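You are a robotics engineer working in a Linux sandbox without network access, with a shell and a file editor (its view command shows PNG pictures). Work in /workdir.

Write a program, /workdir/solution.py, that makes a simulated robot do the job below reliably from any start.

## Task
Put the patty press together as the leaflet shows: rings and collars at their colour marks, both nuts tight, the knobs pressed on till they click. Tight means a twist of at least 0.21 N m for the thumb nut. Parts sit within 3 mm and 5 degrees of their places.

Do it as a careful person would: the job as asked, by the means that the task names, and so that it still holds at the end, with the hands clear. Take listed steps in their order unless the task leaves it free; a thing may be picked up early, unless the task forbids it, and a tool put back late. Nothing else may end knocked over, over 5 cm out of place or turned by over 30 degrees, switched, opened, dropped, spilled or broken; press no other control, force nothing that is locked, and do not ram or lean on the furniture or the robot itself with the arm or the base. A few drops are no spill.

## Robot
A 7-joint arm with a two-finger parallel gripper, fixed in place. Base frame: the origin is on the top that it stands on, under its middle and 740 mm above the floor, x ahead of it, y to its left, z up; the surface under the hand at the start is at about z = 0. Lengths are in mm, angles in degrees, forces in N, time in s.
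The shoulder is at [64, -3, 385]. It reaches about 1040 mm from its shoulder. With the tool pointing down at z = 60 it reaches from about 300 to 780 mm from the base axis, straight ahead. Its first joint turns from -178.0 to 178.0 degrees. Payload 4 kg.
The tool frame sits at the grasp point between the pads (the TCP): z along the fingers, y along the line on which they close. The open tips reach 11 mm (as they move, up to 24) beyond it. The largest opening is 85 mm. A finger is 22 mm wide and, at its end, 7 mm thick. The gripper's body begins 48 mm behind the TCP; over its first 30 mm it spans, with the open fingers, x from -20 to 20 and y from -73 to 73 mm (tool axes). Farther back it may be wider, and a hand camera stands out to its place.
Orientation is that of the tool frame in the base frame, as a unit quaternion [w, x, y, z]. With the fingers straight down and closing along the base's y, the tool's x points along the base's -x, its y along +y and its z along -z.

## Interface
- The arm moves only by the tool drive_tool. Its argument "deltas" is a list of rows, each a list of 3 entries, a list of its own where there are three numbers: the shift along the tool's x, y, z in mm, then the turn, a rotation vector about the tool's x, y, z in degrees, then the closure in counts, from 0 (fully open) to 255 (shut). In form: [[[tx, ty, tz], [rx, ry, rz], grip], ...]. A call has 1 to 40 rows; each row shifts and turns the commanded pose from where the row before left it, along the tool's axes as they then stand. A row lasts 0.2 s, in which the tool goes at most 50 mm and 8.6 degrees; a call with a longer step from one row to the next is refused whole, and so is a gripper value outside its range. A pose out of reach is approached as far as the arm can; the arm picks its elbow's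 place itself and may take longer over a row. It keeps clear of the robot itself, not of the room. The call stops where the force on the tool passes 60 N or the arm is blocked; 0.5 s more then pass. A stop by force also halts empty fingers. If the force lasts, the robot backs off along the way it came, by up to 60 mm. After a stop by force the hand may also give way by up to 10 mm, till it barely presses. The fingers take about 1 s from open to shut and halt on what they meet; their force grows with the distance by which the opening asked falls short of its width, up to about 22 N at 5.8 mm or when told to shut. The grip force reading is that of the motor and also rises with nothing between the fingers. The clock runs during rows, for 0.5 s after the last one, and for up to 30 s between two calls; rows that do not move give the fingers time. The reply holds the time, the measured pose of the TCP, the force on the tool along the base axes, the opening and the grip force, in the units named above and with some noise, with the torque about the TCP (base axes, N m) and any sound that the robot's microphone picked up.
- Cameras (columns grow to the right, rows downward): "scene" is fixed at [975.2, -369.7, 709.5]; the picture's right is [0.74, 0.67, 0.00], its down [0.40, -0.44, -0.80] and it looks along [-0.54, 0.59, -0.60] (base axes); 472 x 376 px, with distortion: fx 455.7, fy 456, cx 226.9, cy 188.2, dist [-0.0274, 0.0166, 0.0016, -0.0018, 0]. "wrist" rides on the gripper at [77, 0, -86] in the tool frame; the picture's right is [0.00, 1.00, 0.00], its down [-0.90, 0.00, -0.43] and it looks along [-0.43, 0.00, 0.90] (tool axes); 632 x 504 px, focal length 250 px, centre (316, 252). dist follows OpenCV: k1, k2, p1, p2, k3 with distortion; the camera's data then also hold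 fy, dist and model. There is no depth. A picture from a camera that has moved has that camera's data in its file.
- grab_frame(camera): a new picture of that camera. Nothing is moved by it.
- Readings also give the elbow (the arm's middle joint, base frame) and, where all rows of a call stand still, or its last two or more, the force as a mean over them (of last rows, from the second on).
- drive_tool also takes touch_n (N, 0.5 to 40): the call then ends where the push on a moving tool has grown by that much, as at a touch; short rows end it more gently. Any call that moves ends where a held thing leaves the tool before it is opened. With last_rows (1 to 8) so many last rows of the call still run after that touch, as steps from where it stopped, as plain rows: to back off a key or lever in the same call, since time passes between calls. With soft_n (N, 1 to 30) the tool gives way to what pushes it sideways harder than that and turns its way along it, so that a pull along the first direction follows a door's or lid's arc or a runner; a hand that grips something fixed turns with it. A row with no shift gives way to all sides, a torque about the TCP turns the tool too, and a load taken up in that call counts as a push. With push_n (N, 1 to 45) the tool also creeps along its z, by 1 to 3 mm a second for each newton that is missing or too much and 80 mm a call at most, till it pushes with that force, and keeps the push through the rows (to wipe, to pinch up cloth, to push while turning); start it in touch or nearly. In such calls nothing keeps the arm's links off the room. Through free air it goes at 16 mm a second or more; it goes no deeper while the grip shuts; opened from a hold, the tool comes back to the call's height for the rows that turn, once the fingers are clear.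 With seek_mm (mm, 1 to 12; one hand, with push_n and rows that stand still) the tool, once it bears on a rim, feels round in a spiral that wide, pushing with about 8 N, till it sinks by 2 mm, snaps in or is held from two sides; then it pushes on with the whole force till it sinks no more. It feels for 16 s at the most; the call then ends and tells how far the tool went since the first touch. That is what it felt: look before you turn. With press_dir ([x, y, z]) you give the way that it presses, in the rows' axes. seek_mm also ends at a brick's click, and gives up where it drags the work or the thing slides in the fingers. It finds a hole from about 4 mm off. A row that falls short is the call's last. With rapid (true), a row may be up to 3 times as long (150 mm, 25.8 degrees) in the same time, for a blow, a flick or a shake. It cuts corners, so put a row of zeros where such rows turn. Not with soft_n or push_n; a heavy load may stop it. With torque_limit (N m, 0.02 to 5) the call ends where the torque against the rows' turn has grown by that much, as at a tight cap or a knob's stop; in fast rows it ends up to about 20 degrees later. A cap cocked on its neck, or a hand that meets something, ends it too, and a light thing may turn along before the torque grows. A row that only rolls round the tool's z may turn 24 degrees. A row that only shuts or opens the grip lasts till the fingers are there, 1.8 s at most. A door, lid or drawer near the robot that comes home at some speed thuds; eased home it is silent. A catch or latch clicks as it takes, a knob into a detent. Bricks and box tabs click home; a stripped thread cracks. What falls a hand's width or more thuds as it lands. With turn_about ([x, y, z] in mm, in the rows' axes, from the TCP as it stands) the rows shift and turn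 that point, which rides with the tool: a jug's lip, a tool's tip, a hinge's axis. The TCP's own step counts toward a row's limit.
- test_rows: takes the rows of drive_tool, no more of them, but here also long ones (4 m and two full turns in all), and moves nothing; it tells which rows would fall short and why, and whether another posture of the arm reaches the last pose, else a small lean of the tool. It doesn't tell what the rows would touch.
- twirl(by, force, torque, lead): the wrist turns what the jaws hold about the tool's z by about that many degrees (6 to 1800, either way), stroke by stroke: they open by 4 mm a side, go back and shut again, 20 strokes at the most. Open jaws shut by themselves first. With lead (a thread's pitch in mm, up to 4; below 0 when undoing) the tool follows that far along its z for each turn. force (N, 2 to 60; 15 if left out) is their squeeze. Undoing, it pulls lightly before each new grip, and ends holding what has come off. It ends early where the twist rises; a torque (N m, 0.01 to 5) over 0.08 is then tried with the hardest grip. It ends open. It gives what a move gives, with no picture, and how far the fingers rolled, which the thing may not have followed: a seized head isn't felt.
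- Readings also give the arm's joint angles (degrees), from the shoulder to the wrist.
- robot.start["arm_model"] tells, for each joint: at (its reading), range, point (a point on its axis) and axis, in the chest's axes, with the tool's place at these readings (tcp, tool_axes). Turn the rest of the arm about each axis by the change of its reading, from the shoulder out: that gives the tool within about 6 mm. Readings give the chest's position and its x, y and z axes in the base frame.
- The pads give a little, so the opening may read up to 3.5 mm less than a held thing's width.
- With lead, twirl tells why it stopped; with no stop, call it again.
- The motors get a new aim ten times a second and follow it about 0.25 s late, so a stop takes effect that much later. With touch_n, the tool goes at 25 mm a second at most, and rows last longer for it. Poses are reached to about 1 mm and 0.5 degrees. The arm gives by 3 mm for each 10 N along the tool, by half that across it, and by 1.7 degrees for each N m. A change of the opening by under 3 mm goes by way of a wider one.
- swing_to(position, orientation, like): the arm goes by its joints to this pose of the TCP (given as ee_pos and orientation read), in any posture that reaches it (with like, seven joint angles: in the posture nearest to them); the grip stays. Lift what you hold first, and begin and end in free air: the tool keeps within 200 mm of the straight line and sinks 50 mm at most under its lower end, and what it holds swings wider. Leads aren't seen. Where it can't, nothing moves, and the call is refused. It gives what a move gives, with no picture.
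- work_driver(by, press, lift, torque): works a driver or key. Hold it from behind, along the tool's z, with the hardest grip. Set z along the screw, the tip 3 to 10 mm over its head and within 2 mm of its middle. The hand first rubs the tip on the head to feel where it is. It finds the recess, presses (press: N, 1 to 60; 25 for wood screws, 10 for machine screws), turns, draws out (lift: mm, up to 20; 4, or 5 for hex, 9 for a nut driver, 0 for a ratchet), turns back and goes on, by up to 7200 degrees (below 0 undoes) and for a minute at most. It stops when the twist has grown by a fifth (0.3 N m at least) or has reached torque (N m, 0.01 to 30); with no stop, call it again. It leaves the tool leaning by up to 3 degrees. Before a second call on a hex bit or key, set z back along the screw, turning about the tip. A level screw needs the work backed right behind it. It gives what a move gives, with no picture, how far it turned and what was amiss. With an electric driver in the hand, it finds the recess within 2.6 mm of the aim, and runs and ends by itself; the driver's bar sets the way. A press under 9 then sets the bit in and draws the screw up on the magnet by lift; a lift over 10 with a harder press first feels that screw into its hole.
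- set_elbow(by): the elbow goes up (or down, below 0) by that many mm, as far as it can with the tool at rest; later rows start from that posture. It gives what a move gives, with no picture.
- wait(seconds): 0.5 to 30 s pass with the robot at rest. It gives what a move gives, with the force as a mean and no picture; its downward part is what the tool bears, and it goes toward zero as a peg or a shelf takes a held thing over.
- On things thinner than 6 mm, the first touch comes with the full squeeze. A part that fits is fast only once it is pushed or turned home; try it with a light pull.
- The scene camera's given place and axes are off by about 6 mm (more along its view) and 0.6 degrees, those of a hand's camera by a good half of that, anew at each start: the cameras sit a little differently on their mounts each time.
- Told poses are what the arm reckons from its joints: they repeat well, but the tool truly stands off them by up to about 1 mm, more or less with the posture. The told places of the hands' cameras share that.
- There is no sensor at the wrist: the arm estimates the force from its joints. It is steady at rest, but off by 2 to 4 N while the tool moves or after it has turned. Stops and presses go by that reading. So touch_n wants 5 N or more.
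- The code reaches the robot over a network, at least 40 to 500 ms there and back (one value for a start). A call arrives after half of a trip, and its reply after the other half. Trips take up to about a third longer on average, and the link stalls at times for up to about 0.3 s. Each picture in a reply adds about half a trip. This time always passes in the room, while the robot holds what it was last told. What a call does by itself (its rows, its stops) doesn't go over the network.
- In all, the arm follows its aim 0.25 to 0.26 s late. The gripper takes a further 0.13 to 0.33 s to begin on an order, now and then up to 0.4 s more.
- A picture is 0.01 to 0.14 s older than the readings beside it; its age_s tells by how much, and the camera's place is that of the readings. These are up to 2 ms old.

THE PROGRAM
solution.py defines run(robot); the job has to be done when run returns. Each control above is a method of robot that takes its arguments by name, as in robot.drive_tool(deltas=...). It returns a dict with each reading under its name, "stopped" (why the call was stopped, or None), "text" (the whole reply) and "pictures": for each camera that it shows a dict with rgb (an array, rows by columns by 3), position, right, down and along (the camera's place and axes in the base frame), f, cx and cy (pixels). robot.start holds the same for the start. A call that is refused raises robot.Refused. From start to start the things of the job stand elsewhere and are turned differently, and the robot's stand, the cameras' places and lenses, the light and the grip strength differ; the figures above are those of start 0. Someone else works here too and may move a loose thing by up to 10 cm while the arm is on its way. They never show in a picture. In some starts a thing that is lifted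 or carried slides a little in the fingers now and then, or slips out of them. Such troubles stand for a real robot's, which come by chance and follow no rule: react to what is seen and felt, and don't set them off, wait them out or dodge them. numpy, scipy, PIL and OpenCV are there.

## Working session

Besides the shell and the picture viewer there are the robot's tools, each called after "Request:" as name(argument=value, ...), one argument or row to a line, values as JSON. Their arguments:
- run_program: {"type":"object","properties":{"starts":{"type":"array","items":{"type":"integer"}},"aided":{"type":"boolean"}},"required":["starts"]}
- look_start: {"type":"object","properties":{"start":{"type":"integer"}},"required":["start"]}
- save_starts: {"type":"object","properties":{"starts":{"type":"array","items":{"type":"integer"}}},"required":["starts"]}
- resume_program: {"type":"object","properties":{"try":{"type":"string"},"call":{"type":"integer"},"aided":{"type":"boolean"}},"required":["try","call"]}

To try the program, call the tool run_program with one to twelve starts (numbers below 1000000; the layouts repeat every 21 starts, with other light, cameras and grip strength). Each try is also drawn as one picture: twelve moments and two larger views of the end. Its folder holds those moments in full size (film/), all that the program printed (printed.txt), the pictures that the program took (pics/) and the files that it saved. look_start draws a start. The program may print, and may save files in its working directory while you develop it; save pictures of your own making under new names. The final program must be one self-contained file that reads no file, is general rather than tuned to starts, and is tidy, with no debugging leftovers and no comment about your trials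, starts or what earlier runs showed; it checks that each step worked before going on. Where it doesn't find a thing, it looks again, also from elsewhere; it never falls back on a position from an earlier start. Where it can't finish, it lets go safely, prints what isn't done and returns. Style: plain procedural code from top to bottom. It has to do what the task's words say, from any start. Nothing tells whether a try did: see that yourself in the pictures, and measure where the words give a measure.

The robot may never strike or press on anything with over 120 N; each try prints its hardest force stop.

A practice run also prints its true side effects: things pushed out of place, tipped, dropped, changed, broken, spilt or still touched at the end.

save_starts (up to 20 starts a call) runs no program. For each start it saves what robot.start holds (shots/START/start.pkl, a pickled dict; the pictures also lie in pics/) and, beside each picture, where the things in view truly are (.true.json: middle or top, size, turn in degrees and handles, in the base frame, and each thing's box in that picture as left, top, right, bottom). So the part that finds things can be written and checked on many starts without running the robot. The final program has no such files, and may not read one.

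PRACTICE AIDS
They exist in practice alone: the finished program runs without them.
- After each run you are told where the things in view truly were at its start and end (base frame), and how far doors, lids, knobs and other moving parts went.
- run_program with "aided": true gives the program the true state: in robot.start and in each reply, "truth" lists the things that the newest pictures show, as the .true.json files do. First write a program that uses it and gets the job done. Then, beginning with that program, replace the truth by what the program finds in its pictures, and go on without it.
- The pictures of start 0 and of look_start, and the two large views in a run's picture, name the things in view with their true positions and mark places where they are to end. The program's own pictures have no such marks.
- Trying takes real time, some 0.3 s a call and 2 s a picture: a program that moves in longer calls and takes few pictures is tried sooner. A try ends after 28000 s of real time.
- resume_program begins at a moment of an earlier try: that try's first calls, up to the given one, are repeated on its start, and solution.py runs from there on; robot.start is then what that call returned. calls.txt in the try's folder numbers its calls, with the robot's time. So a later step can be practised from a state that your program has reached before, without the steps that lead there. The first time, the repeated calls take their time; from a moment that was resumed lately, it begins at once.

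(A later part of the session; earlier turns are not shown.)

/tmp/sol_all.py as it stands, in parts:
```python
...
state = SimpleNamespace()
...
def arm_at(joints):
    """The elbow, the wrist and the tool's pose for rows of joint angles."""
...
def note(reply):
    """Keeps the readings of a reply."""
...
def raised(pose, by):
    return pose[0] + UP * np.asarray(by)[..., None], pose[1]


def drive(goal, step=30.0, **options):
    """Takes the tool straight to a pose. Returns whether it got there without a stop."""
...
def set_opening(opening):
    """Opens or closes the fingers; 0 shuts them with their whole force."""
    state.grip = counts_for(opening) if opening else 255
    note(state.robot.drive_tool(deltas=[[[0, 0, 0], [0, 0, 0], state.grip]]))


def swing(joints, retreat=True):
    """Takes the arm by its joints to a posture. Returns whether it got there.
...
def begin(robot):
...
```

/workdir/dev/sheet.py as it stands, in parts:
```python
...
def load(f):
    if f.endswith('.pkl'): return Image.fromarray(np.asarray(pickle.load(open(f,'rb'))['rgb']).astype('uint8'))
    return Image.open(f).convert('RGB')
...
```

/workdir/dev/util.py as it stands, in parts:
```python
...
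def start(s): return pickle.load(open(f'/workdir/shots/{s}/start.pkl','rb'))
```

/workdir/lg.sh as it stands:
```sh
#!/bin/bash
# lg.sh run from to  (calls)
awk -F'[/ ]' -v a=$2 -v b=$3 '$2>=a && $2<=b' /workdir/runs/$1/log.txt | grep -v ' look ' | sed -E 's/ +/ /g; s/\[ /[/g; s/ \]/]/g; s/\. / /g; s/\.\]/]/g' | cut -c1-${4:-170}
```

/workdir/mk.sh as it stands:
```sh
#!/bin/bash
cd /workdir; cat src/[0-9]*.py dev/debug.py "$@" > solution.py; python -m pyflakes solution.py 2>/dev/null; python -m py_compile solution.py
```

```bash
cd /workdir; cat dev/lib.py; cat dev/at.py; cat dev/t32.py
```

```text
import glob,pickle,time,json,sys
src=''.join(open(f).read() for f in sorted(glob.glob('/workdir/src/[0-9]*.py')))
open('/tmp/sol_all.py','w').write(src)
exec(compile(src,'/tmp/sol_all.py','exec'))
from PIL import Image
np.set_printoptions(precision=2,suppress=True,linewidth=160)
CAM_AX=Rotation.from_euler('xyz',[-25.47,0,90],degrees=True).as_matrix()
state.mount=(np.array([76.6,0,-86.6]),CAM_AX)
def oldview(f):
    d=pickle.load(open(f,'rb'));v=make_view(d,(d['ee_pos'],camera_axes(d)@CAM_AX.T),d['width']);return v
def crop(view,kind,pose,size=236,margin=1.35,text='',gam=.75):
    P,_,sk=model(kind,pose,camera_of(view)[0]);u=project(view,P);c=(u.min(0)+u.max(0))/2;r=max((u.max(0)-u.min(0)).max()/2*margin,15)
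    s=size/2/r;M=np.array([[s,0,size/2-s*c[0]],[0,s,size/2-s*c[1]]])
    im=(255*(cv2.warpAffine(view.smooth*STEP,M,(size,size),flags=cv2.INTER_CUBIC).clip(0,255)/255)**gam).astype('uint8')
    for q,ok in zip(u*s+M[:,2],shows(view,P)): cv2.circle(im,(int(q[0]*8),int(q[1]*8)),8,(255,0,255) if ok else (0,255,255),-1,cv2.LINE_AA,3)
    cv2.putText(im,text,(2,12),0,.42,(0,0,0),3);cv2.putText(im,text,(2,12),0,.42,(255,255,0),1)
    return im
def sheet(ims,cols=8,out='/workdir/pics/a.png'):
    ims=list(ims)
    while len(ims)%cols: ims.append(ims[0]*0)
    Image.fromarray(np.vstack([np.hstack(ims[i:i+cols]) for i in range(0,len(ims),cols)])).save(out)

def loadview(run,n):
    d=pickle.load(open(f'{run}/v{n:03d}.pkl','rb'));p=d['picture'];p['rgb']=cv2.imdecode(p['rgb'],1)
    v=make_view(p,d['tool'],d['opening']);v.n=n;v.truth=d['truth'];return v
def R(tag): return sorted(glob.glob(f'/workdir/runs/{tag}'))[-1]
def loadstate(run,name='end',views=True):
    d=pickle.load(open(f'{run}/{name}.st','rb'));vars(state).update(bumps=[],first_views=[],tried=[],area=None,border=45);vars(state).update(d)
    state.board_votes=np.unpackbits(d['board_votes'])[:MAP_CELLS**2].reshape(MAP_CELLS,-1).astype('f4')
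    C={}
    for p in state.loose+state.fitted: p.colour=p.colour if p.kind!='plunger' else 'steel'
    state.first_views=[loadview(run,n) for n in state.first_views] if views else []
    if views:
        for p in state.loose: p.views=[C.setdefault(n,None) or C.__setitem__(n,loadview(run,n)) or C[n] for n in p.views]
def allviews(run,n=999): return [loadview(run,k) for k in range(min(n,len(glob.glob(run+'/v???.pkl'))))]
def mapim(V=()):
    H=height_maps()[2];im=cv2.applyColorMap((np.sqrt(H.clip(0,300)/300)*255).astype('uint8'),cv2.COLORMAP_TURBO)[...,::-1].copy()
    g=grid(np.arange(MAP_CELLS),np.arange(MAP_CELLS))*CELL+MAP_CORNER;o=overreach(g).reshape(H.shape);im[(o>0)&(o<3)]=200
    f=lambda p:tuple(int(i) for i in cells_of(p)[::-1])
    for v in V: cv2.line(im,f(v.tool[0]),f(camera_of(v)[0]),(255,255,255));cv2.putText(im,str(v.n),f(v.tool[0]),0,.4,(255,255,255))
    return im
TRUTH=json.load(open('/workdir/dev/truth.json'))
def truths(s):
    T={(n,tuple(c)):(n,np.array(c),t) for n,c,y,t in TRUTH[str(s%21)]}
    for t in getattr(state,'truth',{}).values(): T[(t['name'],tuple(t['centre']))]=(t['name'],np.array(t['centre']),t['tilt'])
    return list(T.values())
def nearest_truth(s,kind,pose):
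    m=middle_of(kind,pose);n,c,t=min(truths(s),key=lambda e:length((e[1]-m)[:2]));return (n.split()[-1],(m-c).round(1),t) if length((c-m)[:2])<20 else None
def desc(s,p): 
    x=nearest_truth(s,p.kind,p.pose);t=angle_between(p.pose[1][:,2],UP)
    return f"{p.kind[:4]} {p.score:.2f} "+(f't{t:.0f} ' if t>.1 else '')+(f'{middle_of(p.kind,p.pose).round()}' if x is None else (f'e{length(x[1]):.1f}'+(f'(t{x[2]})' if x[2] else '') if x[0]==p.kind else 'WRONG '+x[0]))
# at.py RUN:CALL ... : the wrist views taken at or just before these calls
from lib import *
import re
ims=[]
for a in sys.argv[1:]:
    r,c=a.split(':');r=R(r);n=[int(l.split()[-1]) for l in open(r+'/log.txt') if ' look ' in l and int(re.match(r'\d+/(\d+)',l).group(1))<=int(c)][-1]
    im=(255*(cv2.imdecode(pickle.load(open(f'{r}/v{n:03d}.pkl','rb'))['picture']['rgb'],1)/255)**.8).astype('uint8')[20:420,116:516].copy();cv2.putText(im,f'{a} v{n}',(2,14),0,.5,(255,255,0),1);ims.append(im)
sheet(ims,min(len(ims),4))
from lib import *
import re
D=[]
for r in sorted(glob.glob('/workdir/runs/02[1-9]_*')):
    j=None
    for l in open(r+'/log.txt'):
        if 'REFUSED swing' in l and j is not None:
            D.append((1,j,np.array(eval(re.search(r"'like': (\[.*?\])",l).group(1))),r[-12:]+':'+l.split()[0]))
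        elif ' swing ' in l:
            k=np.array([float(x) for x in re.findall(r'\[(.*?)\]',l)[1].split()])
            if j is not None: D.append((0,j,k,r[-12:]+':'+l.split()[0]))
            j=k
        elif (' drive ' in l or ' twirl ' in l) and j is not None:
            j=j.copy();j[[0,6]]=[float(x) for x in re.findall(r'\[(.*?)\]',l)[2].split()]
F=[]
for y,a,b,t in D:
    e,w,p=arm_at(np.linspace(a,b,30));s=np.linspace(p[0][0],p[0][-1],30)
    F.append([y,a[5]*b[5]<0,a[5],b[5],length(p[0]-s).max(),min(p[0][0,2],p[0][-1,2])-p[0][:,2].min(),pole_gap(e,w).min(),abs(a[4]-b[4]),abs(a[6]-b[6]),p[0][:,2].min()])
F=np.array(F);pickle.dump((D,F),open('/tmp/sw.pkl','wb'))
for name,m in (('++',(F[:,2]>0)&(F[:,3]>0)),('+-',(F[:,2]>0)&(F[:,3]<=0)),('-+',(F[:,2]<=0)&(F[:,3]>0)),('--',(F[:,2]<=0)&(F[:,3]<=0))):
    print(name,'ok',(m&(F[:,0]==0)).sum(),'refused',(m&(F[:,0]==1)).sum())
seen=set()
for (y,a,b,t),f in zip(D,F):
    if f[1] and y==0 and abs(b[5])>6: print('OK ',t,a.astype(int),b.astype(int),f[4:].round())
for (y,a,b,t),f in zip(D,F):
    if y and t not in seen and '117' not in t: seen.add(t);print('REF',t,a.astype(int),b.astype(int),f[4:].round())
```

```bash
cd /workdir; python - <<'E'
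import pickle
d=pickle.load(open('shots/0/start.pkl','rb'))
for j in d['arm_model']['joints'] if 'joints' in d['arm_model'] else d['arm_model']: print(j)
E
cat > dev/e9.py <<'E'

def run(robot):
    begin(robot)
    def go(q):
        try:
            r = swing(np.array(q, float), False)
            print(q, '->', r, state.joints.round())
        except robot.Refused as e:
            print(q, 'REFUSED', e)
    A = [32, 26, -16, 110, -92, -30, 54]
    for q in ([32, 26, -16, 110, -92, 30, 54], [32, 26, -16, 110, -92, 10, 54], [32, 26, -16, 110, 0, 4, 54], [45, 26, 0, 100, 0, 50, 54], [32, 26, -16, 110, 88, 30, -126], [32, 26, -16, 110, 0, -30, 54], [45, 26, 0, 100, -40, 50, 120]):
        go(A); go(q); print()
    A = [32, 36, 0, 100, 0, -30, 0]
    for q in ([32, 36, 0, 100, 0, 30, 0], [45, 26, 0, 100, 0, 50, 54], [45, 26, 0, 100, 0, 50, -130]):
        go(A); go(q); print()
    A = [32, 36, 0, 100, 160, 30, 160]
    for q in ([32, 36, 0, 100, 0, 30, 0], [45, 26, 0, 100, 0, 50, 54], [45, 26, 0, 100, 0, 50, -130]):
        go(A); go(q); print()
E
./mk.sh dev/e9.py
```

```text
at
range
point
axis
slides
tcp
tool_axes
```

Request:
run_program(
  starts=[0],
  aided=true,
)

```text
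start 0: the program ran to its end; ended at 174 s after 26 calls; force stops 0; side effects: none; picture: runs/025_start0/film.png
truly, at the start (base frame, mm): press base middle [356.0, 166.0, 49.0], turned -87.0 degrees; red mould ring middle [139.0, 271.0, 24.0], turned -1.0 degrees; press plunger middle [-166.0, 359.0, 42.0], turned -4.0 degrees; red stem collar middle [610.0, 160.0, 15.0], turned 124.0 degrees; mould disc middle [245.0, 118.0, 6.0], turned 39.0 degrees; yellow mould ring middle [-52.0, 270.0, 24.0], turned 0.0 degrees; press plunger middle [-39.0, 347.0, 50.0], turned 130.0 degrees; yellow stem collar middle [657.0, 194.0, 15.0], turned 75.0 degrees; mould disc middle [52.0, 389.0, 14.0], turned -82.0 degrees; green mould ring middle [46.0, 272.0, 24.0], turned -114.0 degrees; press plunger middle [366.0, 350.0, 42.0], turned -177.0 degrees; green stem collar middle [563.0, 132.0, 15.0], turned 2.0 degrees; spacer sleeve middle [447.0, 373.0, 29.0], turned -168.0 degrees; spacer sleeve middle [795.0, 130.0, 29.0], turned 76.0 degrees; press bridge middle [725.0, 275.0, 25.0], turned 90.0 degrees; plunger knob middle [528.0, 209.0, 21.0], turned -107.0 degrees
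truly, at the end (base frame, mm): press base middle [356.0, 166.0, 49.0], turned -87.0 degrees; red mould ring middle [139.0, 271.0, 24.0], turned -1.0 degrees; press plunger middle [-166.0, 359.0, 42.0], turned -4.0 degrees; red stem collar middle [610.0, 160.0, 15.0], turned 124.0 degrees; mould disc middle [245.0, 118.0, 6.0], turned 39.0 degrees; yellow mould ring middle [-52.0, 270.0, 24.0], turned 0.0 degrees; press plunger middle [-39.0, 347.0, 50.0], turned 130.0 degrees; yellow stem collar middle [657.0, 194.0, 15.0], turned 75.0 degrees; mould disc middle [52.0, 389.0, 14.0], turned -82.0 degrees; green mould ring middle [46.0, 272.0, 24.0], turned -114.0 degrees; press plunger middle [366.0, 350.0, 42.0], turned -177.0 degrees; green stem collar middle [563.0, 132.0, 15.0], turned 2.0 degrees; spacer sleeve middle [447.0, 373.0, 29.0], turned -168.0 degrees; spacer sleeve middle [795.0, 130.0, 29.0], turned 76.0 degrees; press bridge middle [725.0, 275.0, 25.0], turned 90.0 degrees; plunger knob middle [528.0, 209.0, 21.0], turned -107.0 degrees
[32, 26, -16, 110, -92, -30, 54] -> True [ 33.  26. -14. 110. -91. -29.  53.]
[32, 26, -16, 110, -92, 30, 54] -> True [ 31.  27. -18. 110. -92.  29.  55.]

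[32, 26, -16, 110, -92, -30, 54] -> True [ 32.  26. -16. 110. -92. -30.  54.]
[32, 26, -16, 110, -92, 10, 54] -> True [ 32.  26. -16. 110. -91.  10.  54.]

[32, 26, -16, 110, -92, -30, 54] -> True [ 32.  26. -15. 110. -92. -30.  54.]
[32, 26, -16, 110, 0, 4, 54] -> True [ 32.  26. -16. 110.   0.   4.  54.]

[32, 26, -16, 110, -92, -30, 54] -> True [ 33.  26. -15. 110. -92. -30.  54.]
[45, 26, 0, 100, 0, 50, 54] -> True [ 44.  26.  -1. 100.   1.  50.  53.]

[32, 26, -16, 110, -92, -30, 54] -> True [ 33.  26. -15. 110. -92. -29.  55.]
[32, 26, -16, 110, 88, 30, -126] -> True [  32.   26.  -15.  109.   88.   29. -125.]

[32, 26, -16, 110, -92, -30, 54] -> True [ 33.  26. -15. 110. -92. -29.  53.]
[32, 26, -16, 110, 0, -30, 54] -> True [ 31.  27. -17. 110.   0. -30.  54.]

[32, 26, -16, 110, -92, -30, 54] -> True [ 32.  26. -15. 110. -92. -29.  54.]
[45, 26, 0, 100, -40, 50, 120] -> True [ 42.  26.  -3. 100. -38.  49. 119.]

[32, 36, 0, 100, 0, -30, 0] -> True [ 31.  36.  -1. 100.  -1. -30.   2.]
[32, 36, 0, 100, 0, 30, 0] -> True [ 32.  36.   1. 100.  -1.  30.   1.]

[32, 36, 0, 100, 0, -30, 0] -> True [ 32.  36.  -0. 100.   0. -30.  -0.]
[45, 26, 0, 100, 0, 50, 54] -> True [ 42.  26.  -3. 100.   2.  50.  52.]

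[32, 36, 0, 100, 0, -30, 0] -> True [ 31.  36.  -1. 100.   0. -30.   0.]
[45, 26, 0, 100, 0, 50, -130] -> True [  46.   26.    2.  100.   -1.   50. -128.]

[32, 36, 0, 100, 160, 30, 160] -> True [ 33.  36.   1. 100. 160.  30. 159.]
[32, 36, 0, 100, 0, 30, 0] -> True [ 32.  36.   0. 100.  -0.  30.   0.]

[32, 36, 0, 100, 160, 30, 160] -> True [ 33.  36.   1. 100. 161.  30. 158.]
[45, 26, 0, 100, 0, 50, 54] -> True [ 43.  26.  -3. 100.   2.  50.  53.]

[32, 36, 0, 100, 160, 30, 160] -> True [ 34.  36.   3. 100. 161.  29. 158.]
[45, 26, 0, 100, 0, 50, -130] -> True [  46.   26.    2.  100.   -1.   50. -129.]
```

```bash
cd /workdir; python - <<'E'
import pickle,numpy as np
d=pickle.load(open('shots/0/start.pkl','rb'));print(d['arm_model']['range'])
D,F=pickle.load(open('/tmp/sw.pkl','rb'))
seen={}
for (y,a,b,t),f in zip(D,F):
    if y and '117' not in t:
        seen.setdefault(t,[]).append((a,b,f))
out=[]
for t,L in seen.items():
    for a,b,f in L[:2]:
        print(t,len(L),a.astype(int),b.astype(int),f[4:].round())
    out.append((L[0][0].round(1).tolist(),[b.round(1).tolist() for a,b,f in L[:2]]))
open('dev/e9.py','w').write('''

def run(robot):
    begin(robot)
    def go(q):
        try:
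            r = swing(np.array(q, float), False)
            print(np.round(q), '->', r, state.joints.round()); return True
        except robot.Refused as e:
            print(np.round(q), 'REFUSED', e)
    for A, Q in %r:
        for q in Q:
            go(A) and go(q); print()
''' % [o for o,t in zip(out,seen) if '108' in t and '024' in t or '_start108:1034' in t])
E
cat dev/e9.py | tail -4
```

```text
[[-175.0, 175.0], [-126.0, 126.0], [-175.0, 175.0], [2.0, 145.0], [-175.0, 175.0], [-117.0, 117.0], [-175.0, 175.0]]
021_start105:304/123 1 [ 64  40 -46 140 -75 -41 -46] [ 29  27   0 124   0  27 -80] [128.   0. 126.  75.  34. 146.]
021_start107:349/127 1 [ -18   36  -30  123  -91  -25 -102] [-34  37   0 110 -26  49 -35] [100.   0. 200.  65.  67. 169.]
021_start111:136/54 2 [  88   64  -82  119 -110  -71  -21] [ 70  35 -36 127 -49  -4 -24] [ 84.   7. 117.  61.   4. 152.]
021_start111:136/54 2 [  88   64  -82  119 -110  -71  -21] [ 66  33 -31 129 -48  -2 -32] [ 95.   9. 117.  62.  11. 149.]
021_start115:136/70 2 [  86   53  -66  114 -120  -57   -3] [ 53  43 -37 115 -70  30 -74] [ 95.   3. 123.  50.  71. 155.]
021_start115:136/70 2 [  86   53  -66  114 -120  -57   -3] [ 58  30 -19 141 -18  -5  28] [144.   0. 123. 101.  31. 147.]
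021_start120:167/70 2 [ 88  61 -74 123  62  39  22] [ 63  33 -41 116  31  58 -53] [ 63.  16. 117.  30.  75. 145.]
021_start120:167/70 2 [ 88  61 -74 123  62  39  22] [ 72  35 -35 115  49  64 -48] [ 78.  29. 117.  13.  70. 131.]
021_start129:245/104 1 [  84   49  -58  109 -127  -53    2] [ 47  38 -32 138 -80   7 136] [ 82.  10. 128.  47. 135. 139.]
021_start129:251/105 8 [ 81  35 -31 131 -89 -13  64] [ 45  40   0  94   0  44 124] [164.   0. 121.  89.  61. 150.]
021_start129:251/105 8 [ 81  35 -31 131 -89 -13  64] [ 63  31 -19 117 -34  31  91] [ 55.   0. 121.  55.  27. 150.]
021_start129:948/455 1 [  33   36  -16  119  -95  -29 -126] [ 46  39   0  95   1  43 -47] [146.   2. 195.  96.  78. 171.]
021_start137:356/174 5 [  78   41  -69  117 -134  -49    9] [ 67  40 -43 137 -75  10 -24] [ 76.   3. 127.  58.  34. 182.]
021_start137:356/174 5 [  78   41  -69  117 -134  -49    9] [ 62  29 -42 132 -61  10 -73] [ 91.   4. 127.  72.  83. 218.]
021_start137:366/175 1 [ 53  33 -20 128 -54 -34 -16] [ 48  31   0  99  -9  48 -91] [ 86.  10. 189.  45.  76. 212.]
021_start137:408/194 2 [  76   35  -57  117 -129  -39   -5] [ 39   8  -7 141 -70  11 -95] [120.   0. 132.  59.  90. 224.]
021_start137:408/194 2 [  76   35  -57  117 -129  -39   -5] [ 33  27 -30 137 -56  18 -67] [110.   0. 132.  73.  63. 198.]
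021_start137:414/195 1 [  55   28  -11  115 -120  -16  -60] [ 32  39   0  91 -27  56 -65] [142.   0. 180.  92.   5. 223.]
021_start137:418/196 2 [ 46  32 -11 108 -98   3 -57] [ 32  39   0  91 -27  56 -65] [ 80.   0. 195.  70.   8. 223.]
021_start137:418/196 2 [ 46  32 -11 108 -98   3 -57] [ 32  38   0 102 -54  34 -42] [ 32.   0. 195.  44.  15. 206.]
021_start144:242/113 4 [ 73  30 -27 130 -86 -15   8] [ 47  36   0 101  -9  43 -67] [119.   0. 132.  76.  75. 181.]
021_start144:242/113 4 [ 73  30 -27 130 -86 -15   8] [ 65  30 -14 120 -55  11 -23] [ 19.   0. 132.  31.  32. 182.]
021_start144:994/447 26 [ 48  37  31 115 105 -30  27] [ 12  36 -17  91  15  17  75] [ 77.   0. 194.  89.  49. 185.]
021_start144:994/447 26 [ 48  37  31 115 105 -30  27] [ 24  43 -12  85  20  60 122] [161.   0. 194.  85.  95. 185.]
021_start144:1013/448 9 [ 42  37  20 112  82 -11  53] [ 16  35 -17 107   0  47 133] [104.  19. 198.  82.  81. 167.]
021_start144:1013/448 9 [ 42  37  20 112  82 -11  53] [ 27  35  -6 109  34  28 107] [ 42.   0. 198.  48.  54. 175.]
021_start144:1062/469 5 [ 53  38  -2 108 -89  -5  17] [ 34  51   0  74 -17  73 -35] [119.   1. 189.  71.  52. 178.]
021_start144:1062/469 5 [ 53  38  -2 108 -89  -5  17] [ 40  45   0  91 -48  42 -23] [ 45.   0. 189.  41.  40. 184.]
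022_start121:512/217 1 [  70   33  -24  123 -102  -13  -64] [ 42  30   0 108 -32  46 -65] [ 99.   0. 152.  70.   2. 178.]
022_start131:232/133 1 [ 68  38 -48 129 -69 -18 -52] [ 47  36   0 101  -9  43 -67] [118.   6. 153.  59.  15. 175.]
022_start132:138/62 9 [  88   64  -82  119 -110  -71  -18] [ 71  33 -31 133 -75   2 -70] [ 57.  21. 117.  35.  53. 138.]
022_start132:138/62 9 [  88   64  -82  119 -110  -71  -18] [  64   19  -23  133  -35    4 -101] [130.   3. 117.  74.  84. 155.]
022_start132:145/63 1 [ 80  48 -53 127 -70 -32 -66] [  54   27    0  124    0   27 -128] [115.   0. 138.  70.  62. 151.]
022_start135:184/90 14 [  35   45  -63  126 -127  -42   40] [ 11  34 -14 125 -89   6  41] [ 69.  17. 200.  38.   2. 141.]
022_start135:184/90 14 [  35   45  -63  126 -127  -42   40] [  6  40 -38 141 -83   4 -15] [ 48.   7. 200.  43.  56. 140.]
022_start135:195/91 1 [  1  47 -42 140 -87   6  42] [ -6  43   0  89  -5  52 -38] [137.   0. 200.  81.  81. 145.]
022_start137:379/172 1 [ 70  28 -27 137 -42   4 -12] [  76   39  -69  118 -135  -48    8] [108.   0. 116.  94.  21. 175.]
022_start137:402/182 1 [ 53  27 -26 132 -76 -14 -44] [ 48  31   0  99  -9  48 -91] [ 99.   0. 182.  67.  48. 199.]
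022_start138:977/437 9 [ 67  35  14 120  92 -25 -69] [ 77  30 -19 119  18  33   2] [ 88.   4. 120.  74.  72. 170.]
022_start138:977/437 9 [ 67  35  14 120  92 -25 -69] [ 72  30  -6 114  57   4 -37] [ 24.   0. 137.  34.  31. 179.]
022_start148:716/342 1 [14 44  0 85 -8 45 98] [ 61  29  19 132  91 -26 128] [149.   0. 166. 100.  30. 174.]
023_start105:186/81 11 [ 53  28 -45 136 -95 -22  46] [ 22  28   0 123   7  34  28] [144.   4. 166. 102.  17. 167.]
023_start105:186/81 11 [ 53  28 -45 136 -95 -22  46] [ 37  28 -16 128 -41   4  49] [ 42.   0. 166.  53.   3. 188.]
023_start105:284/134 21 [  16   32  -56  139 -108  -44 -107] [  27   28  -22  129  -57    3 -128] [ 42.   1. 200.  50.  22. 180.]
023_start105:284/134 21 [  16   32  -56  139 -108  -44 -107] [  38   26  -17  125  -56    4 -122] [ 45.   0. 199.  51.  16. 181.]
023_start105:1229/585 3 [ 42  46 -63 140 -64 -29  57] [  2  44 -32 105 -11  77 -40] [128.   0. 166.  52.  98. 169.]
023_start105:1229/585 3 [ 42  46 -63 140 -64 -29  57] [  4  14 -20 136  16   4  35] [107.   0. 166.  81.  22. 169.]
023_start114:614/323 2 [-27  29  19 141 105 -39 -37] [-12   9  -4 141  76  -2 -10] [ 21.   0. 200.  28.  27. 176.]
023_start114:614/323 2 [-27  29  19 141 105 -39 -37] [-16  27  12 127  67   4   0] [ 32.   8. 200.  37.  36. 169.]
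023_start114:619/324 1 [ -1  25  26 137  75   3 -43] [ -2  32   0 121  31  57  23] [ 48.   0. 200.  44.  67. 193.]
023_start121:164/59 1 [  88   66  -52  119  -93 -101    3] [ 13  13 -10 136 -26  22  48] [183.  10. 117.  66.  46. 150.]
023_start121:384/153 1 [ 62  43  77 139 119 -49  -4] [ 58  38  36 122  63  -5  35] [ 45.   7. 176.  56.  40. 171.]
023_start130:919/428 1 [  88   40  -46  109   23   41 -116] [  67   29   -5  141    9   60 -120] [108.  28. 115.  13.   4. 167.]
024_start108:357/217 2 [  87   66  -52  113 -108 -102   -3] [ 64   8  27 127 -43  16  99] [172.   9. 120.  65. 102. 156.]
024_start108:357/217 2 [  87   66  -52  113 -108 -102   -3] [ 65  15  37 129 -84   4 -66] [104.  10. 120.  24.  63. 155.]
024_start108:1034/570 48 [ 32  36 -16 120 -92 -30  54] [46 40  0 94  0 45 43] [148.   3. 195.  92.  10. 172.]
024_start108:1034/570 48 [ 32  36 -16 120 -92 -30  54] [ 20  39 -17 113 -47   4  45] [ 30.   0. 200.  44.   8. 167.]
024_start112:488/241 9 [  82   56  -25   98 -128  -85    0] [ 69  19  36 126 -69  44 146] [167.  13. 119.  59. 146. 156.]
024_start112:488/241 9 [  82   56  -25   98 -128  -85    0] [ 38  25   4 113 -46   4  89] [156.   3. 133.  81.  89. 167.]
024_start116:162/79 1 [  3  30 -23 135   7  40 156] [ 28  37 -33 118 -96 -27  83] [119.   8. 200. 103.  73. 163.]
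024_start116:166/80 2 [ 24  34 -28 125 -45  -4 118] [ 28  37 -33 118 -96 -27  83] [ 28.   0. 200.  51.  35. 173.]
024_start116:166/80 2 [ 24  34 -28 125 -45  -4 118] [ 15  42 -47 108 -83 -13 118] [ 10.   0. 200.  39.   0. 187.]
024_start116:336/188 9 [  78   41  -69  118 -134  -49    9] [ 54  17 -34 138 -88  -1 -44] [ 64.   6. 123.  45.  53. 213.]
024_start116:336/188 9 [  78   41  -69  118 -134  -49    9] [ 59   8   5 139 -76   4 -75] [127.  16. 125.  58.  85. 203.]
024_start116:344/189 10 [ 46  12 -32 132 -89 -48 -21] [ 55  28   0 105  -9  45 -89] [158.   0. 156.  79.  68. 227.]
024_start116:344/189 10 [ 46  12 -32 132 -89 -48 -21] [ 19  17 -29 129 -38   4 -75] [ 48.   0. 156.  51.  54. 271.]
024_start116:388/209 1 [ 42  14 -49 138 -86  -9 -44] [ 37  33   0 102 -30  49 -66] [104.   0. 153.  55.  22. 224.]
024_start116:954/497 1 [ 80  43 -16 134  72  58   2] [  54   52   12   92   21   70 -147] [ 18.   0. 139.  51. 149. 170.]
024_start120:170/74 13 [  87   60  -75  127 -109  -37    5] [ 43  20 -14 135 -31  31 104] [157.   5. 120.  78. 100. 157.]
024_start120:170/74 13 [  87   60  -75  127 -109  -37    5] [ 44  14 -16 136 -53   4 -19] [138.  11. 120.  56.  25. 151.]
024_start120:193/76 1 [ 59  13 -13 141 -16  -8 -33] [ 82  36  16 113  21  38  58] [ 51.   6. 123.  38.  91. 166.]
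024_start123:249/143 12 [ 48  33  54 131 111 -42 -33] [ 58  37   0 120  32  54  20] [140.  11. 182.  78.  53. 169.]
024_start123:249/143 12 [ 48  33  54 131 111 -42 -33] [ 53  36  27 124  71   4  -5] [ 33.   0. 188.  39.  27. 170.]
024_start123:571/348 1 [ 46  24 -24 117 -98 -30 -23] [ 18  34   0 113 -30  61 -26] [115.   6. 190.  68.   4. 211.]
            print(np.round(q), 'REFUSED', e)
    for A, Q in [([87.0, 66.0, -52.0, 113.0, -108.0, -102.0, -3.0], [[64.1, 8.0, 27.8, 127.0, -43.0, 16.3, 99.3], [65.5, 15.3, 37.5, 129.5, -84.5, 4.0, -66.3]]), ([32.0, 36.0, -16.0, 120.0, -92.0, -30.0, 54.0], [[46.2, 40.4, 0.0, 94.4, 0.5, 45.5, 43.6], [20.7, 39.6, -17.6, 113.5, -47.5, 4.0, 46.0]])]:
        for q in Q:
            go(A) and go(q); print()
```

```bash
cd /workdir; cat > dev/e9.py <<'E'

def run(robot):
    begin(robot)
    def go(q, quiet=False):
        try:
            r = swing(np.array(q, float), False)
            quiet or print(q, '->', r, state.joints.round(), state.tool[0].round()); return True
        except robot.Refused as e:
            print(q, 'REFUSED', e)
    A = [32, 36, -16, 120, -92, -30, 54]
    H = [32, 26, -16, 110, -92, -30, 54]
    go(H); go(A)
    for q in ([46.2, 40.4, 0.0, 94.4, 0.5, 45.5, 43.6], [20.7, 39.6, -17.6, 113.5, -47.5, 4.0, 46.0], [32, 36, -16, 120, -92, 4, 54], [32, 36, -16, 120, -92, 30, 54], [32, 36, -16, 120, -47, 4, 54], [32, 36, -16, 120, -47, -10, 54], [32, 36, -16, 120, 0, 20, 54],
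              [32, 26, -16, 110, -47, 4, 54], [46, 30, 0, 94, 0, 45, 44], [32, 36, -16, 120, 88, 30, -126], [20.7, 39.6, -17.6, 113.5, -92, 4.0, 46.0]):
        if go(q): go(H, 1); go(A, 1)
E
./mk.sh dev/e9.py
```

```text
(no output)
```

Request:
run_program(
  starts=[0],
  aided=true,
)

```text
start 0: the program ran to its end; ended at 119 s after 35 calls; force stops 0; side effects: none; picture: runs/026_start0/film.png
truly, at the start (base frame, mm): press base middle [356.0, 166.0, 49.0], turned -87.0 degrees; red mould ring middle [139.0, 271.0, 24.0], turned -1.0 degrees; press plunger middle [-166.0, 359.0, 42.0], turned -4.0 degrees; red stem collar middle [610.0, 160.0, 15.0], turned 124.0 degrees; mould disc middle [245.0, 118.0, 6.0], turned 39.0 degrees; yellow mould ring middle [-52.0, 270.0, 24.0], turned 0.0 degrees; press plunger middle [-39.0, 347.0, 50.0], turned 130.0 degrees; yellow stem collar middle [657.0, 194.0, 15.0], turned 75.0 degrees; mould disc middle [52.0, 389.0, 14.0], turned -82.0 degrees; green mould ring middle [46.0, 272.0, 24.0], turned -114.0 degrees; press plunger middle [366.0, 350.0, 42.0], turned -177.0 degrees; green stem collar middle [563.0, 132.0, 15.0], turned 2.0 degrees; spacer sleeve middle [447.0, 373.0, 29.0], turned -168.0 degrees; spacer sleeve middle [795.0, 130.0, 29.0], turned 76.0 degrees; press bridge middle [725.0, 275.0, 25.0], turned 90.0 degrees; plunger knob middle [528.0, 209.0, 21.0], turned -107.0 degrees
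truly, at the end (base frame, mm): press base middle [356.0, 166.0, 49.0], turned -87.0 degrees; red mould ring middle [139.0, 271.0, 24.0], turned -1.0 degrees; press plunger middle [-166.0, 359.0, 42.0], turned -4.0 degrees; red stem collar middle [610.0, 160.0, 15.0], turned 124.0 degrees; mould disc middle [245.0, 118.0, 6.0], turned 39.0 degrees; yellow mould ring middle [-52.0, 270.0, 24.0], turned 0.0 degrees; press plunger middle [-39.0, 347.0, 50.0], turned 130.0 degrees; yellow stem collar middle [657.0, 194.0, 15.0], turned 75.0 degrees; mould disc middle [52.0, 389.0, 14.0], turned -82.0 degrees; green mould ring middle [46.0, 272.0, 24.0], turned -114.0 degrees; press plunger middle [366.0, 350.0, 42.0], turned -177.0 degrees; green stem collar middle [563.0, 132.0, 15.0], turned 2.0 degrees; spacer sleeve middle [447.0, 373.0, 29.0], turned -168.0 degrees; spacer sleeve middle [795.0, 130.0, 29.0], turned 76.0 degrees; press bridge middle [725.0, 275.0, 25.0], turned 90.0 degrees; plunger knob middle [528.0, 209.0, 21.0], turned -107.0 degrees
[32, 26, -16, 110, -92, -30, 54] -> True [ 33.  26. -14. 110. -91. -29.  53.] [572. 322. 331.]
[32, 36, -16, 120, -92, -30, 54] -> True [ 33.  36. -15. 120. -92. -30.  54.] [487. 255. 178.]
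[46.2, 40.4, 0.0, 94.4, 0.5, 45.5, 43.6] -> True [45. 40. -1. 94.  1. 46. 43.] [404. 356. 174.]
[20.7, 39.6, -17.6, 113.5, -47.5, 4.0, 46.0] -> True [ 20.  40. -18. 113. -46.   4.  44.] [474. 356. 166.]
[32, 36, -16, 120, -92, 4, 54] -> True [ 34.  36. -14. 120. -95.   5.  56.] [376. 398. 172.]
[32, 36, -16, 120, -92, 30, 54] -> True [ 32.  36. -16. 120. -92.  30.  54.] [279. 477. 232.]
[32, 36, -16, 120, -47, 4, 54] -> True [ 31.  37. -17. 120. -43.   4.  50.] [371. 385. 164.]
[32, 36, -16, 120, -47, -10, 54] -> True [ 32.  36. -16. 119. -48. -10.  56.] [444. 375. 181.]
[32, 36, -16, 120, 0, 20, 54] -> True [ 32.  36. -16. 120.  -1.  20.  55.] [315. 313. 140.]
[32, 26, -16, 110, -47, 4, 54] -> True [ 32.  26. -16. 110. -51.   4.  58.] [462. 458. 316.]
[46, 30, 0, 94, 0, 45, 44] -> True [45. 30. -1. 94.  0. 44. 44.] [428. 381. 270.]
[32, 36, -16, 120, 88, 30, -126] -> True [  32.   36.  -15.  119.   88.   30. -125.] [488. 255. 177.]
[20.7, 39.6, -17.6, 113.5, -92, 4.0, 46.0] -> True [ 21.  40. -17. 113. -93.   5.  47.] [483. 366. 175.]
```

```bash
cd /workdir; grep -n "1034/570" runs/024_start108/log.txt | sed -n 2,3p | cut -c1-700; ./lg.sh 024_start108 560 566 | tail -8;  ./lg.sh 024_start108 570 580 | grep -v REFUSED | head; cat > dev/e9.py <<'E'

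def run(robot):
    begin(robot)
    def go(q, quiet=False):
        try:
            r = swing(np.array(q, float), False)
            quiet or print(q, '->', r, state.joints.round(), state.tool[0].round()); return True
        except robot.Refused as e:
            print(q, 'REFUSED', e)
    A = [32, 36, -16, 120, -92, -30, 54]
    H = [32, 26, -16, 110, -92, -30, 54]
    def back():
        go(H, 1); go(A, 1); drive(raised(state.aim, 40)); drive(raised(state.aim, -40)); print(state.joints)
    back()
    for q in ([46.2, 40.4, 0.0, 94.4, 0.5, 45.5, 43.6], [20.7, 39.6, -17.6, 113.5, -47.5, 4.0, 46.0], [32, 36, -16, 120, -92, 4, 54], [32, 36, -16, 120, -47, 4, 54]):
        if go(q): back()
    set_opening(21)
    for q in ([46.2, 40.4, 0.0, 94.4, 0.5, 45.5, 43.6], [20.7, 39.6, -17.6, 113.5, -47.5, 4.0, 46.0], [32, 36, -16, 120, -92, 4, 54], [32, 36, -16, 120, -47, 4, 54]):
        if go(q): back()
E
./mk.sh dev/e9.py
```

```text
866:1034/570   REFUSED swing_to it found no way there; nothing moved {'position': [403.16033243387994, 355.2153959959745, 174.21721778217943], 'orientation': [0.0029788338429145578, 0.7064969576955714, 0.7077036235783798, -0.00295913667635793], 'like': [46.198514238259136, 40.396011124373096, 2.4222577345821026e-15, 94.41195259109827, 0.46863645878689153, 45.538871807981636, 43.57000283573615]}
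867:1034/570   REFUSED swing_to it found no way there; nothing moved {'position': [474.668149831282, 355.6918213064363, 167.19719258151525], 'orientation': [-0.18166267493021387, 0.9326234299277054, 0.25902379132846176, 0.1735479357783067], 'like': [20.69815164632031, 39.559923267897524, -17.58895479330284, 113.45965468123245, -47.54370906171903, 4.0, 45.950403160664976]}
1019/562 base True d [-0.1 0] 0.05
1019/562 fitted True collar [-0.2 0.9 82] t0.0 s0.60
1019/562 == PUT collar green 68 cpu 135
1019/562 pick collar [500.5 245.2 5.2] t30.1 s0.68 cost 11 lean 0 w 22 to [403.5 354.9 82] 0.0
1025/563 swing [486 246 175] [32 36 -16 120 -92 -30 52] dq 1 w 34.5
1025/564 sight True collar [500.5 246.1 5.1] t29.2 s0.73 d [0.1 0.9 -0]
1027/565 drive [486.7 246.2 59.4] F [2.5 3.5 1.6] w 34.5 j [30 23] 
1027/566 sight True collar [500.4 246 5.4] t28.5 s0.67 d [-0.2 -0.1 0.3]
1034/570 drive [487.4 244.9 174.3] F [-0.8 -0.3 -0.5] w 21.6 j [32 54] 
1034/570 !! travelfail
1034/570 !! insertfail
1034/570 foot [501.4 244.9 148.6] 29.2
1034/570 !! travelfail
1034/570 !! setdown False
1045/571 swing [410 140 174] [52 38 -2 125 -115 -45 23] dq 1 w 21.6
1045/572 held True collar [0 0.3 29.2] t179.5 s0.68 was 0.68 d [0.1 -0 0]
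1048/573 drive [410.6 140 47] F [-0.4 -1.7 -0.9] w 21.6 j [56 -2] 
1051/574 drive [410.8 139.7 28.8] F [0.7 0.1 1.4] w 21.6 j [57 -6] stopped in row 13: the force on the tool changed by as much as was ask 
```

Request:
run_program(
  starts=[108],
  aided=true,
)

```text
start 108: the program ran to its end; ended at 102 s after 45 calls; force stops 0; side effects: none; picture: runs/027_start108/film.png
truly, at the start (base frame, mm): press base middle [335.0, 355.0, 49.0], turned 0.0 degrees; mould disc middle [346.0, 161.0, 6.0], turned -158.0 degrees; red mould ring middle [122.0, 320.0, 24.0], turned 0.0 degrees; press plunger middle [-54.0, 463.0, 50.0], turned -89.0 degrees; red stem collar middle [593.0, 220.0, 15.0], turned 0.0 degrees; mould disc middle [-151.0, 359.0, 6.0], turned 132.0 degrees; yellow mould ring middle [-52.0, 320.0, 24.0], turned 0.0 degrees; press plunger middle [45.0, 402.0, 50.0], turned -125.0 degrees; yellow stem collar middle [644.0, 245.0, 15.0], turned 155.0 degrees; mould disc middle [252.0, 254.0, 6.0], turned 14.0 degrees; green mould ring middle [35.0, 320.0, 24.0], turned 0.0 degrees; press plunger middle [160.0, 425.0, 50.0], turned -15.0 degrees; green stem collar middle [497.0, 246.0, 11.0], turned -76.0 degrees; spacer sleeve middle [439.0, 164.0, 29.0], turned 4.0 degrees; spacer sleeve middle [801.0, 168.0, 29.0], turned -48.0 degrees; press bridge middle [725.0, 325.0, 25.0], turned 90.0 degrees
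truly, at the end (base frame, mm): press base middle [335.0, 355.0, 49.0], turned 0.0 degrees; mould disc middle [346.0, 161.0, 6.0], turned -158.0 degrees; red mould ring middle [122.0, 320.0, 24.0], turned 0.0 degrees; press plunger middle [-54.0, 463.0, 50.0], turned -89.0 degrees; red stem collar middle [593.0, 220.0, 15.0], turned 0.0 degrees; mould disc middle [-151.0, 359.0, 6.0], turned 132.0 degrees; yellow mould ring middle [-52.0, 320.0, 24.0], turned 0.0 degrees; press plunger middle [45.0, 402.0, 50.0], turned -125.0 degrees; yellow stem collar middle [644.0, 245.0, 15.0], turned 155.0 degrees; mould disc middle [252.0, 254.0, 6.0], turned 14.0 degrees; green mould ring middle [35.0, 320.0, 24.0], turned 0.0 degrees; green stem collar middle [497.0, 246.0, 11.0], turned -76.0 degrees; spacer sleeve middle [439.0, 164.0, 29.0], turned 4.0 degrees; spacer sleeve middle [801.0, 168.0, 29.0], turned -48.0 degrees; press bridge middle [725.0, 325.0, 25.0], turned 90.0 degrees; plunger knob middle [509.0, 333.0, 21.0], turned -174.0 degrees
[ 32.9  36.3 -14.7 119.5 -92.4 -29.3  54.3]
[46.2, 40.4, 0.0, 94.4, 0.5, 45.5, 43.6] -> True [46. 40.  0. 94.  0. 46. 44.] [404. 356. 174.]
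[ 33.7  36.2 -13.5 119.6 -92.2 -28.7  54.1]
[20.7, 39.6, -17.6, 113.5, -47.5, 4.0, 46.0] -> True [ 20.  40. -18. 113. -42.   4.  41.] [474. 356. 168.]
[ 33.4  36.2 -13.9 119.8 -91.8 -28.9  53.7]
[32, 36, -16, 120, -92, 4, 54] -> True [ 33.  36. -15. 120. -92.   5.  55.] [377. 398. 172.]
[ 34.   36.2 -13.3 119.8 -92.  -28.7  53.5]
[32, 36, -16, 120, -47, 4, 54] -> True [ 33.  36. -15. 120. -48.   4.  55.] [370. 385. 164.]
[ 33.4  36.2 -13.8 119.6 -92.5 -28.6  54.4]
[46.2, 40.4, 0.0, 94.4, 0.5, 45.5, 43.6] -> True [46. 40. -0. 94.  0. 46. 44.] [404. 355. 174.]
[ 33.4  36.2 -14.  119.8 -91.9 -28.8  53.7]
[20.7, 39.6, -17.6, 113.5, -47.5, 4.0, 46.0] -> True [ 20.  40. -18. 113. -42.   3.  41.] [475. 355. 167.]
[ 33.1  36.2 -14.1 119.8 -91.9 -28.7  53.9]
[32, 36, -16, 120, -92, 4, 54] -> True [ 33.  36. -14. 120. -92.   5.  54.] [377. 398. 172.]
[ 33.5  36.1 -13.4 119.7 -92.  -28.2  54. ]
[32, 36, -16, 120, -47, 4, 54] -> True [ 32.  36. -16. 120. -46.   4.  53.] [371. 385. 166.]
[ 33.4  36.1 -13.7 119.7 -92.2 -28.4  54. ]
```

```bash
cd /workdir; ./lg.sh 023_start105 76 84 150 | grep -v REFUSED; grep "/81 " runs/023_start105/log.txt | grep REFUSED | grep -o "'like.*" | python -c "
import sys,numpy as np
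for l in sys.stdin: print(np.round(eval('{'+l)['like'],1).tolist())"; sed -n 76,86p runs/023_start105/calls.txt | cut -c1-200
```

```text
176/76 sight True disc [-195.2 282 0] t0.0 s0.73 d [0.1 -0.3 0]
178/77 drive [-192.9 282.1 26.2] F [0.3 0.3 0.7] w 58.0 j [93 -6] 
180/78 drive [-192.8 281.9 26.2] F [0.1 0.6 1.2] w 45.9 j [93 -6] 
182/80 drive [-192.8 281.9 171.3] F [0.4 -0.8 -1.2] w 45.9 j [84 13] 
186/81 swing [82 376 197] [53 28 -45 136 -95 -22 46] dq 1 w 45.9
193/82 swing [311 338 181] [33 29 -15 130 -75 4 86] dq 2 w 45.9
198/83 swing [360 100 171] [23 28 1 124 7 34 29] dq 0 w 45.9
198/84 held True disc [0.4 0.2 26.3] t173.0 s0.69 was 0.69 d [-0.1 -0 -0]
198/84 base True d [0.4 -0.4] -0.05
[22.4, 28.2, 0.0, 123.6, 7.1, 34.1, 28.7]
[37.9, 28.1, -16.8, 128.9, -41.7, 4.0, 49.0]
[35.2, 18.4, -28.4, 140.8, -30.5, 4.0, 48.9]
[37.3, 27.9, -17.9, 129.4, -41.8, 6.6, 32.8]
[53.9, 19.6, -4.8, 141.0, -51.2, 4.0, 27.1]
[42.0, 22.3, -29.7, 133.4, -52.4, 4.0, 30.9]
[40.6, 29.1, -24.8, 133.5, -47.1, 4.7, 25.1]
[13.5, 23.5, -25.6, 131.7, -30.0, 4.0, 11.7]
[38.1, 21.4, -26.3, 141.0, -62.2, 4.0, 18.2]
[29.0, 23.9, -14.5, 138.0, -34.6, 9.6, 6.8]
[30.4, 19.2, -15.7, 141.0, -35.8, 4.0, 53.8]
76 176.4 s grab_frame
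77 178.3 s drive_tool
78 180.2 s drive_tool
79 180.4 s grab_frame
80 182.5 s drive_tool
81 186.2 s swing_to
82 193.1 s swing_to
83 198.2 s swing_to
84 198.4 s grab_frame
85 200.6 s drive_tool
86 200.8 s grab_frame
```

```bash
cd /workdir; cat > dev/e9.py <<'E'

def run(robot):
    begin(robot)
    state.grip = 255
    def go(q, quiet=False):
        try:
            r = swing(np.array(q, float), False)
            quiet or print(q, '->', r, state.joints.round(), state.tool[0].round()); return True
        except robot.Refused as e:
            print(q, 'REFUSED', e)
    A = state.joints.tolist(); print(A)
    Q = ([22.4, 28.2, 0.0, 123.6, 7.1, 34.1, 28.7], [37.9, 28.1, -16.8, 128.9, -41.7, 4.0, 49.0], [53, 28, -45, 136, -95, 10, 46], [53, 28, -45, 136, -50, 4, 46], [53, 28, -45, 136, -50, -20, 46], [37.9, 18.1, -16.8, 118.9, -41.7, 4.0, 49.0])
    for q in Q:
        if go(q): go(A)
    print('no like')
    for q in Q[:2]:
        place, axes = (a[0] for a in arm_at(np.array(q)[None])[2])
        x, y, z, w = Rotation.from_matrix(axes).as_quat().tolist()
        try:
            note(robot.swing_to(position=place.tolist(), orientation=[w, x, y, z])); print(q, state.joints); go(A)
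        except robot.Refused as e: print(e)
    set_opening(70); print('open')
    for q in Q:
        if go(q): go(A)
E
./mk.sh dev/e9.py
```

```text
(no output)
```

Request:
resume_program(
  try="023_start105",
  call=81,
  aided=true,
)

```text
start 105: the program ran to its end; ended at 263 s after 25 calls; force stops 0; side effects: none; picture: runs/028_start105/film.png
truly, at the start (base frame, mm): press base middle [356.0, 166.0, 49.0], turned -87.0 degrees; mould disc middle [-194.0, 282.0, 6.0], turned 113.0 degrees; red mould ring middle [139.0, 271.0, 24.0], turned -1.0 degrees; press plunger middle [-166.0, 359.0, 42.0], turned -4.0 degrees; red stem collar middle [610.0, 160.0, 15.0], turned 124.0 degrees; mould disc middle [245.0, 118.0, 6.0], turned 39.0 degrees; yellow mould ring middle [-52.0, 270.0, 24.0], turned 0.0 degrees; press plunger middle [-39.0, 347.0, 50.0], turned 130.0 degrees; yellow stem collar middle [657.0, 194.0, 15.0], turned 75.0 degrees; mould disc middle [52.0, 389.0, 14.0], turned -82.0 degrees; green mould ring middle [46.0, 272.0, 24.0], turned -114.0 degrees; press plunger middle [366.0, 350.0, 42.0], turned -177.0 degrees; green stem collar middle [563.0, 132.0, 15.0], turned 2.0 degrees; spacer sleeve middle [447.0, 373.0, 29.0], turned -168.0 degrees; spacer sleeve middle [795.0, 130.0, 29.0], turned 76.0 degrees; press bridge middle [725.0, 275.0, 25.0], turned 90.0 degrees
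truly, at the end (base frame, mm): press base middle [356.0, 166.0, 49.0], turned -87.0 degrees; mould disc middle [222.0, 344.0, 6.0], turned 100.0 degrees; red mould ring middle [139.0, 271.0, 24.0], turned -1.0 degrees; press plunger middle [-166.0, 359.0, 42.0], turned -4.0 degrees; red stem collar middle [610.0, 160.0, 15.0], turned 124.0 degrees; mould disc middle [357.0, 166.0, 20.0], turned 117.0 degrees; yellow mould ring middle [-52.0, 270.0, 24.0], turned 0.0 degrees; press plunger middle [-39.0, 347.0, 50.0], turned 130.0 degrees; yellow stem collar middle [657.0, 194.0, 15.0], turned 75.0 degrees; mould disc middle [352.0, 234.0, 20.0], turned 175.0 degrees; green mould ring middle [46.0, 272.0, 24.0], turned -114.0 degrees; press plunger middle [366.0, 350.0, 42.0], turned -177.0 degrees; green stem collar middle [563.0, 132.0, 15.0], turned 2.0 degrees; spacer sleeve middle [447.0, 373.0, 29.0], turned -168.0 degrees; spacer sleeve middle [795.0, 130.0, 29.0], turned 76.0 degrees; press bridge middle [725.0, 275.0, 25.0], turned 90.0 degrees
[53.3, 28.4, -44.6, 135.4, -95.5, -21.8, 45.9]
[22.4, 28.2, 0.0, 123.6, 7.1, 34.1, 28.7] REFUSED it found no way there; nothing moved
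[37.9, 28.1, -16.8, 128.9, -41.7, 4.0, 49.0] REFUSED it found no way there; nothing moved
[53, 28, -45, 136, -95, 10, 46] -> True [ 54.  29. -44. 135. -96.  10.  48.] [-79. 389. 240.]
[53.3, 28.4, -44.6, 135.4, -95.5, -21.8, 45.9] -> True [ 55.  29. -42. 134. -95. -21.  46.] [ 85. 384. 193.]
[53, 28, -45, 136, -50, 4, 46] REFUSED it found no way there; nothing moved
[53, 28, -45, 136, -50, -20, 46] -> True [ 52.  30. -45. 135. -50. -21.  46.] [ 57. 452. 231.]
[53.3, 28.4, -44.6, 135.4, -95.5, -21.8, 45.9] -> True [ 54.  30. -43. 134. -94. -22.  46.] [ 85. 384. 193.]
[37.9, 18.1, -16.8, 118.9, -41.7, 4.0, 49.0] REFUSED it found no way there; nothing moved
no like
[22.4, 28.2, 0.0, 123.6, 7.1, 34.1, 28.7] [ -23.1   82.  -100.1  122.2 -106.9  -99.4  136.1]
[53.3, 28.4, -44.6, 135.4, -95.5, -21.8, 45.9] -> True [ 54.  30. -43. 134. -95. -21.  46.] [ 85. 385. 192.]
[37.9, 28.1, -16.8, 128.9, -41.7, 4.0, 49.0] [ 63.8  27.7  17.7 129.5 -82.8  19.5  88.4]
[53.3, 28.4, -44.6, 135.4, -95.5, -21.8, 45.9] -> True [ 54.  29. -43. 134. -94. -22.  46.] [ 85. 384. 193.]
open
[22.4, 28.2, 0.0, 123.6, 7.1, 34.1, 28.7] -> True [ 22.  28.   0. 124.   6.  34.  30.] [361. 101. 171.]
[53.3, 28.4, -44.6, 135.4, -95.5, -21.8, 45.9] -> True [ 55.  29. -42. 135. -94. -21.  45.] [ 85. 384. 193.]
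[37.9, 28.1, -16.8, 128.9, -41.7, 4.0, 49.0] -> True [ 38.  29. -17. 129. -47.   4.  54.] [287. 368. 187.]
[53.3, 28.4, -44.6, 135.4, -95.5, -21.8, 45.9] -> True [ 54.  29. -43. 134. -94. -21.  46.] [ 85. 384. 193.]
[53, 28, -45, 136, -95, 10, 46] -> True [ 53.  30. -45. 135. -96.   9.  48.] [-79. 389. 240.]
[53.3, 28.4, -44.6, 135.4, -95.5, -21.8, 45.9] -> True [ 54.  29. -43. 134. -94. -22.  46.] [ 85. 384. 193.]
[53, 28, -45, 136, -50, 4, 46] -> True [ 53.  29. -44. 135. -54.   4.  51.] [-46. 376. 217.]
[53.3, 28.4, -44.6, 135.4, -95.5, -21.8, 45.9] -> True [ 54.  30. -43. 134. -95. -21.  47.] [ 85. 385. 192.]
[53, 28, -45, 136, -50, -20, 46] -> True [ 53.  29. -44. 135. -50. -20.  47.] [ 56. 452. 231.]
[53.3, 28.4, -44.6, 135.4, -95.5, -21.8, 45.9] -> True [ 54.  29. -43. 134. -94. -22.  45.] [ 85. 384. 193.]
[37.9, 18.1, -16.8, 118.9, -41.7, 4.0, 49.0] -> True [ 38.  19. -17. 119. -44.   4.  51.] [365. 452. 326.]
[53.3, 28.4, -44.6, 135.4, -95.5, -21.8, 45.9] -> True [ 55.  29. -42. 134. -95. -21.  46.] [ 84. 384. 192.]
```

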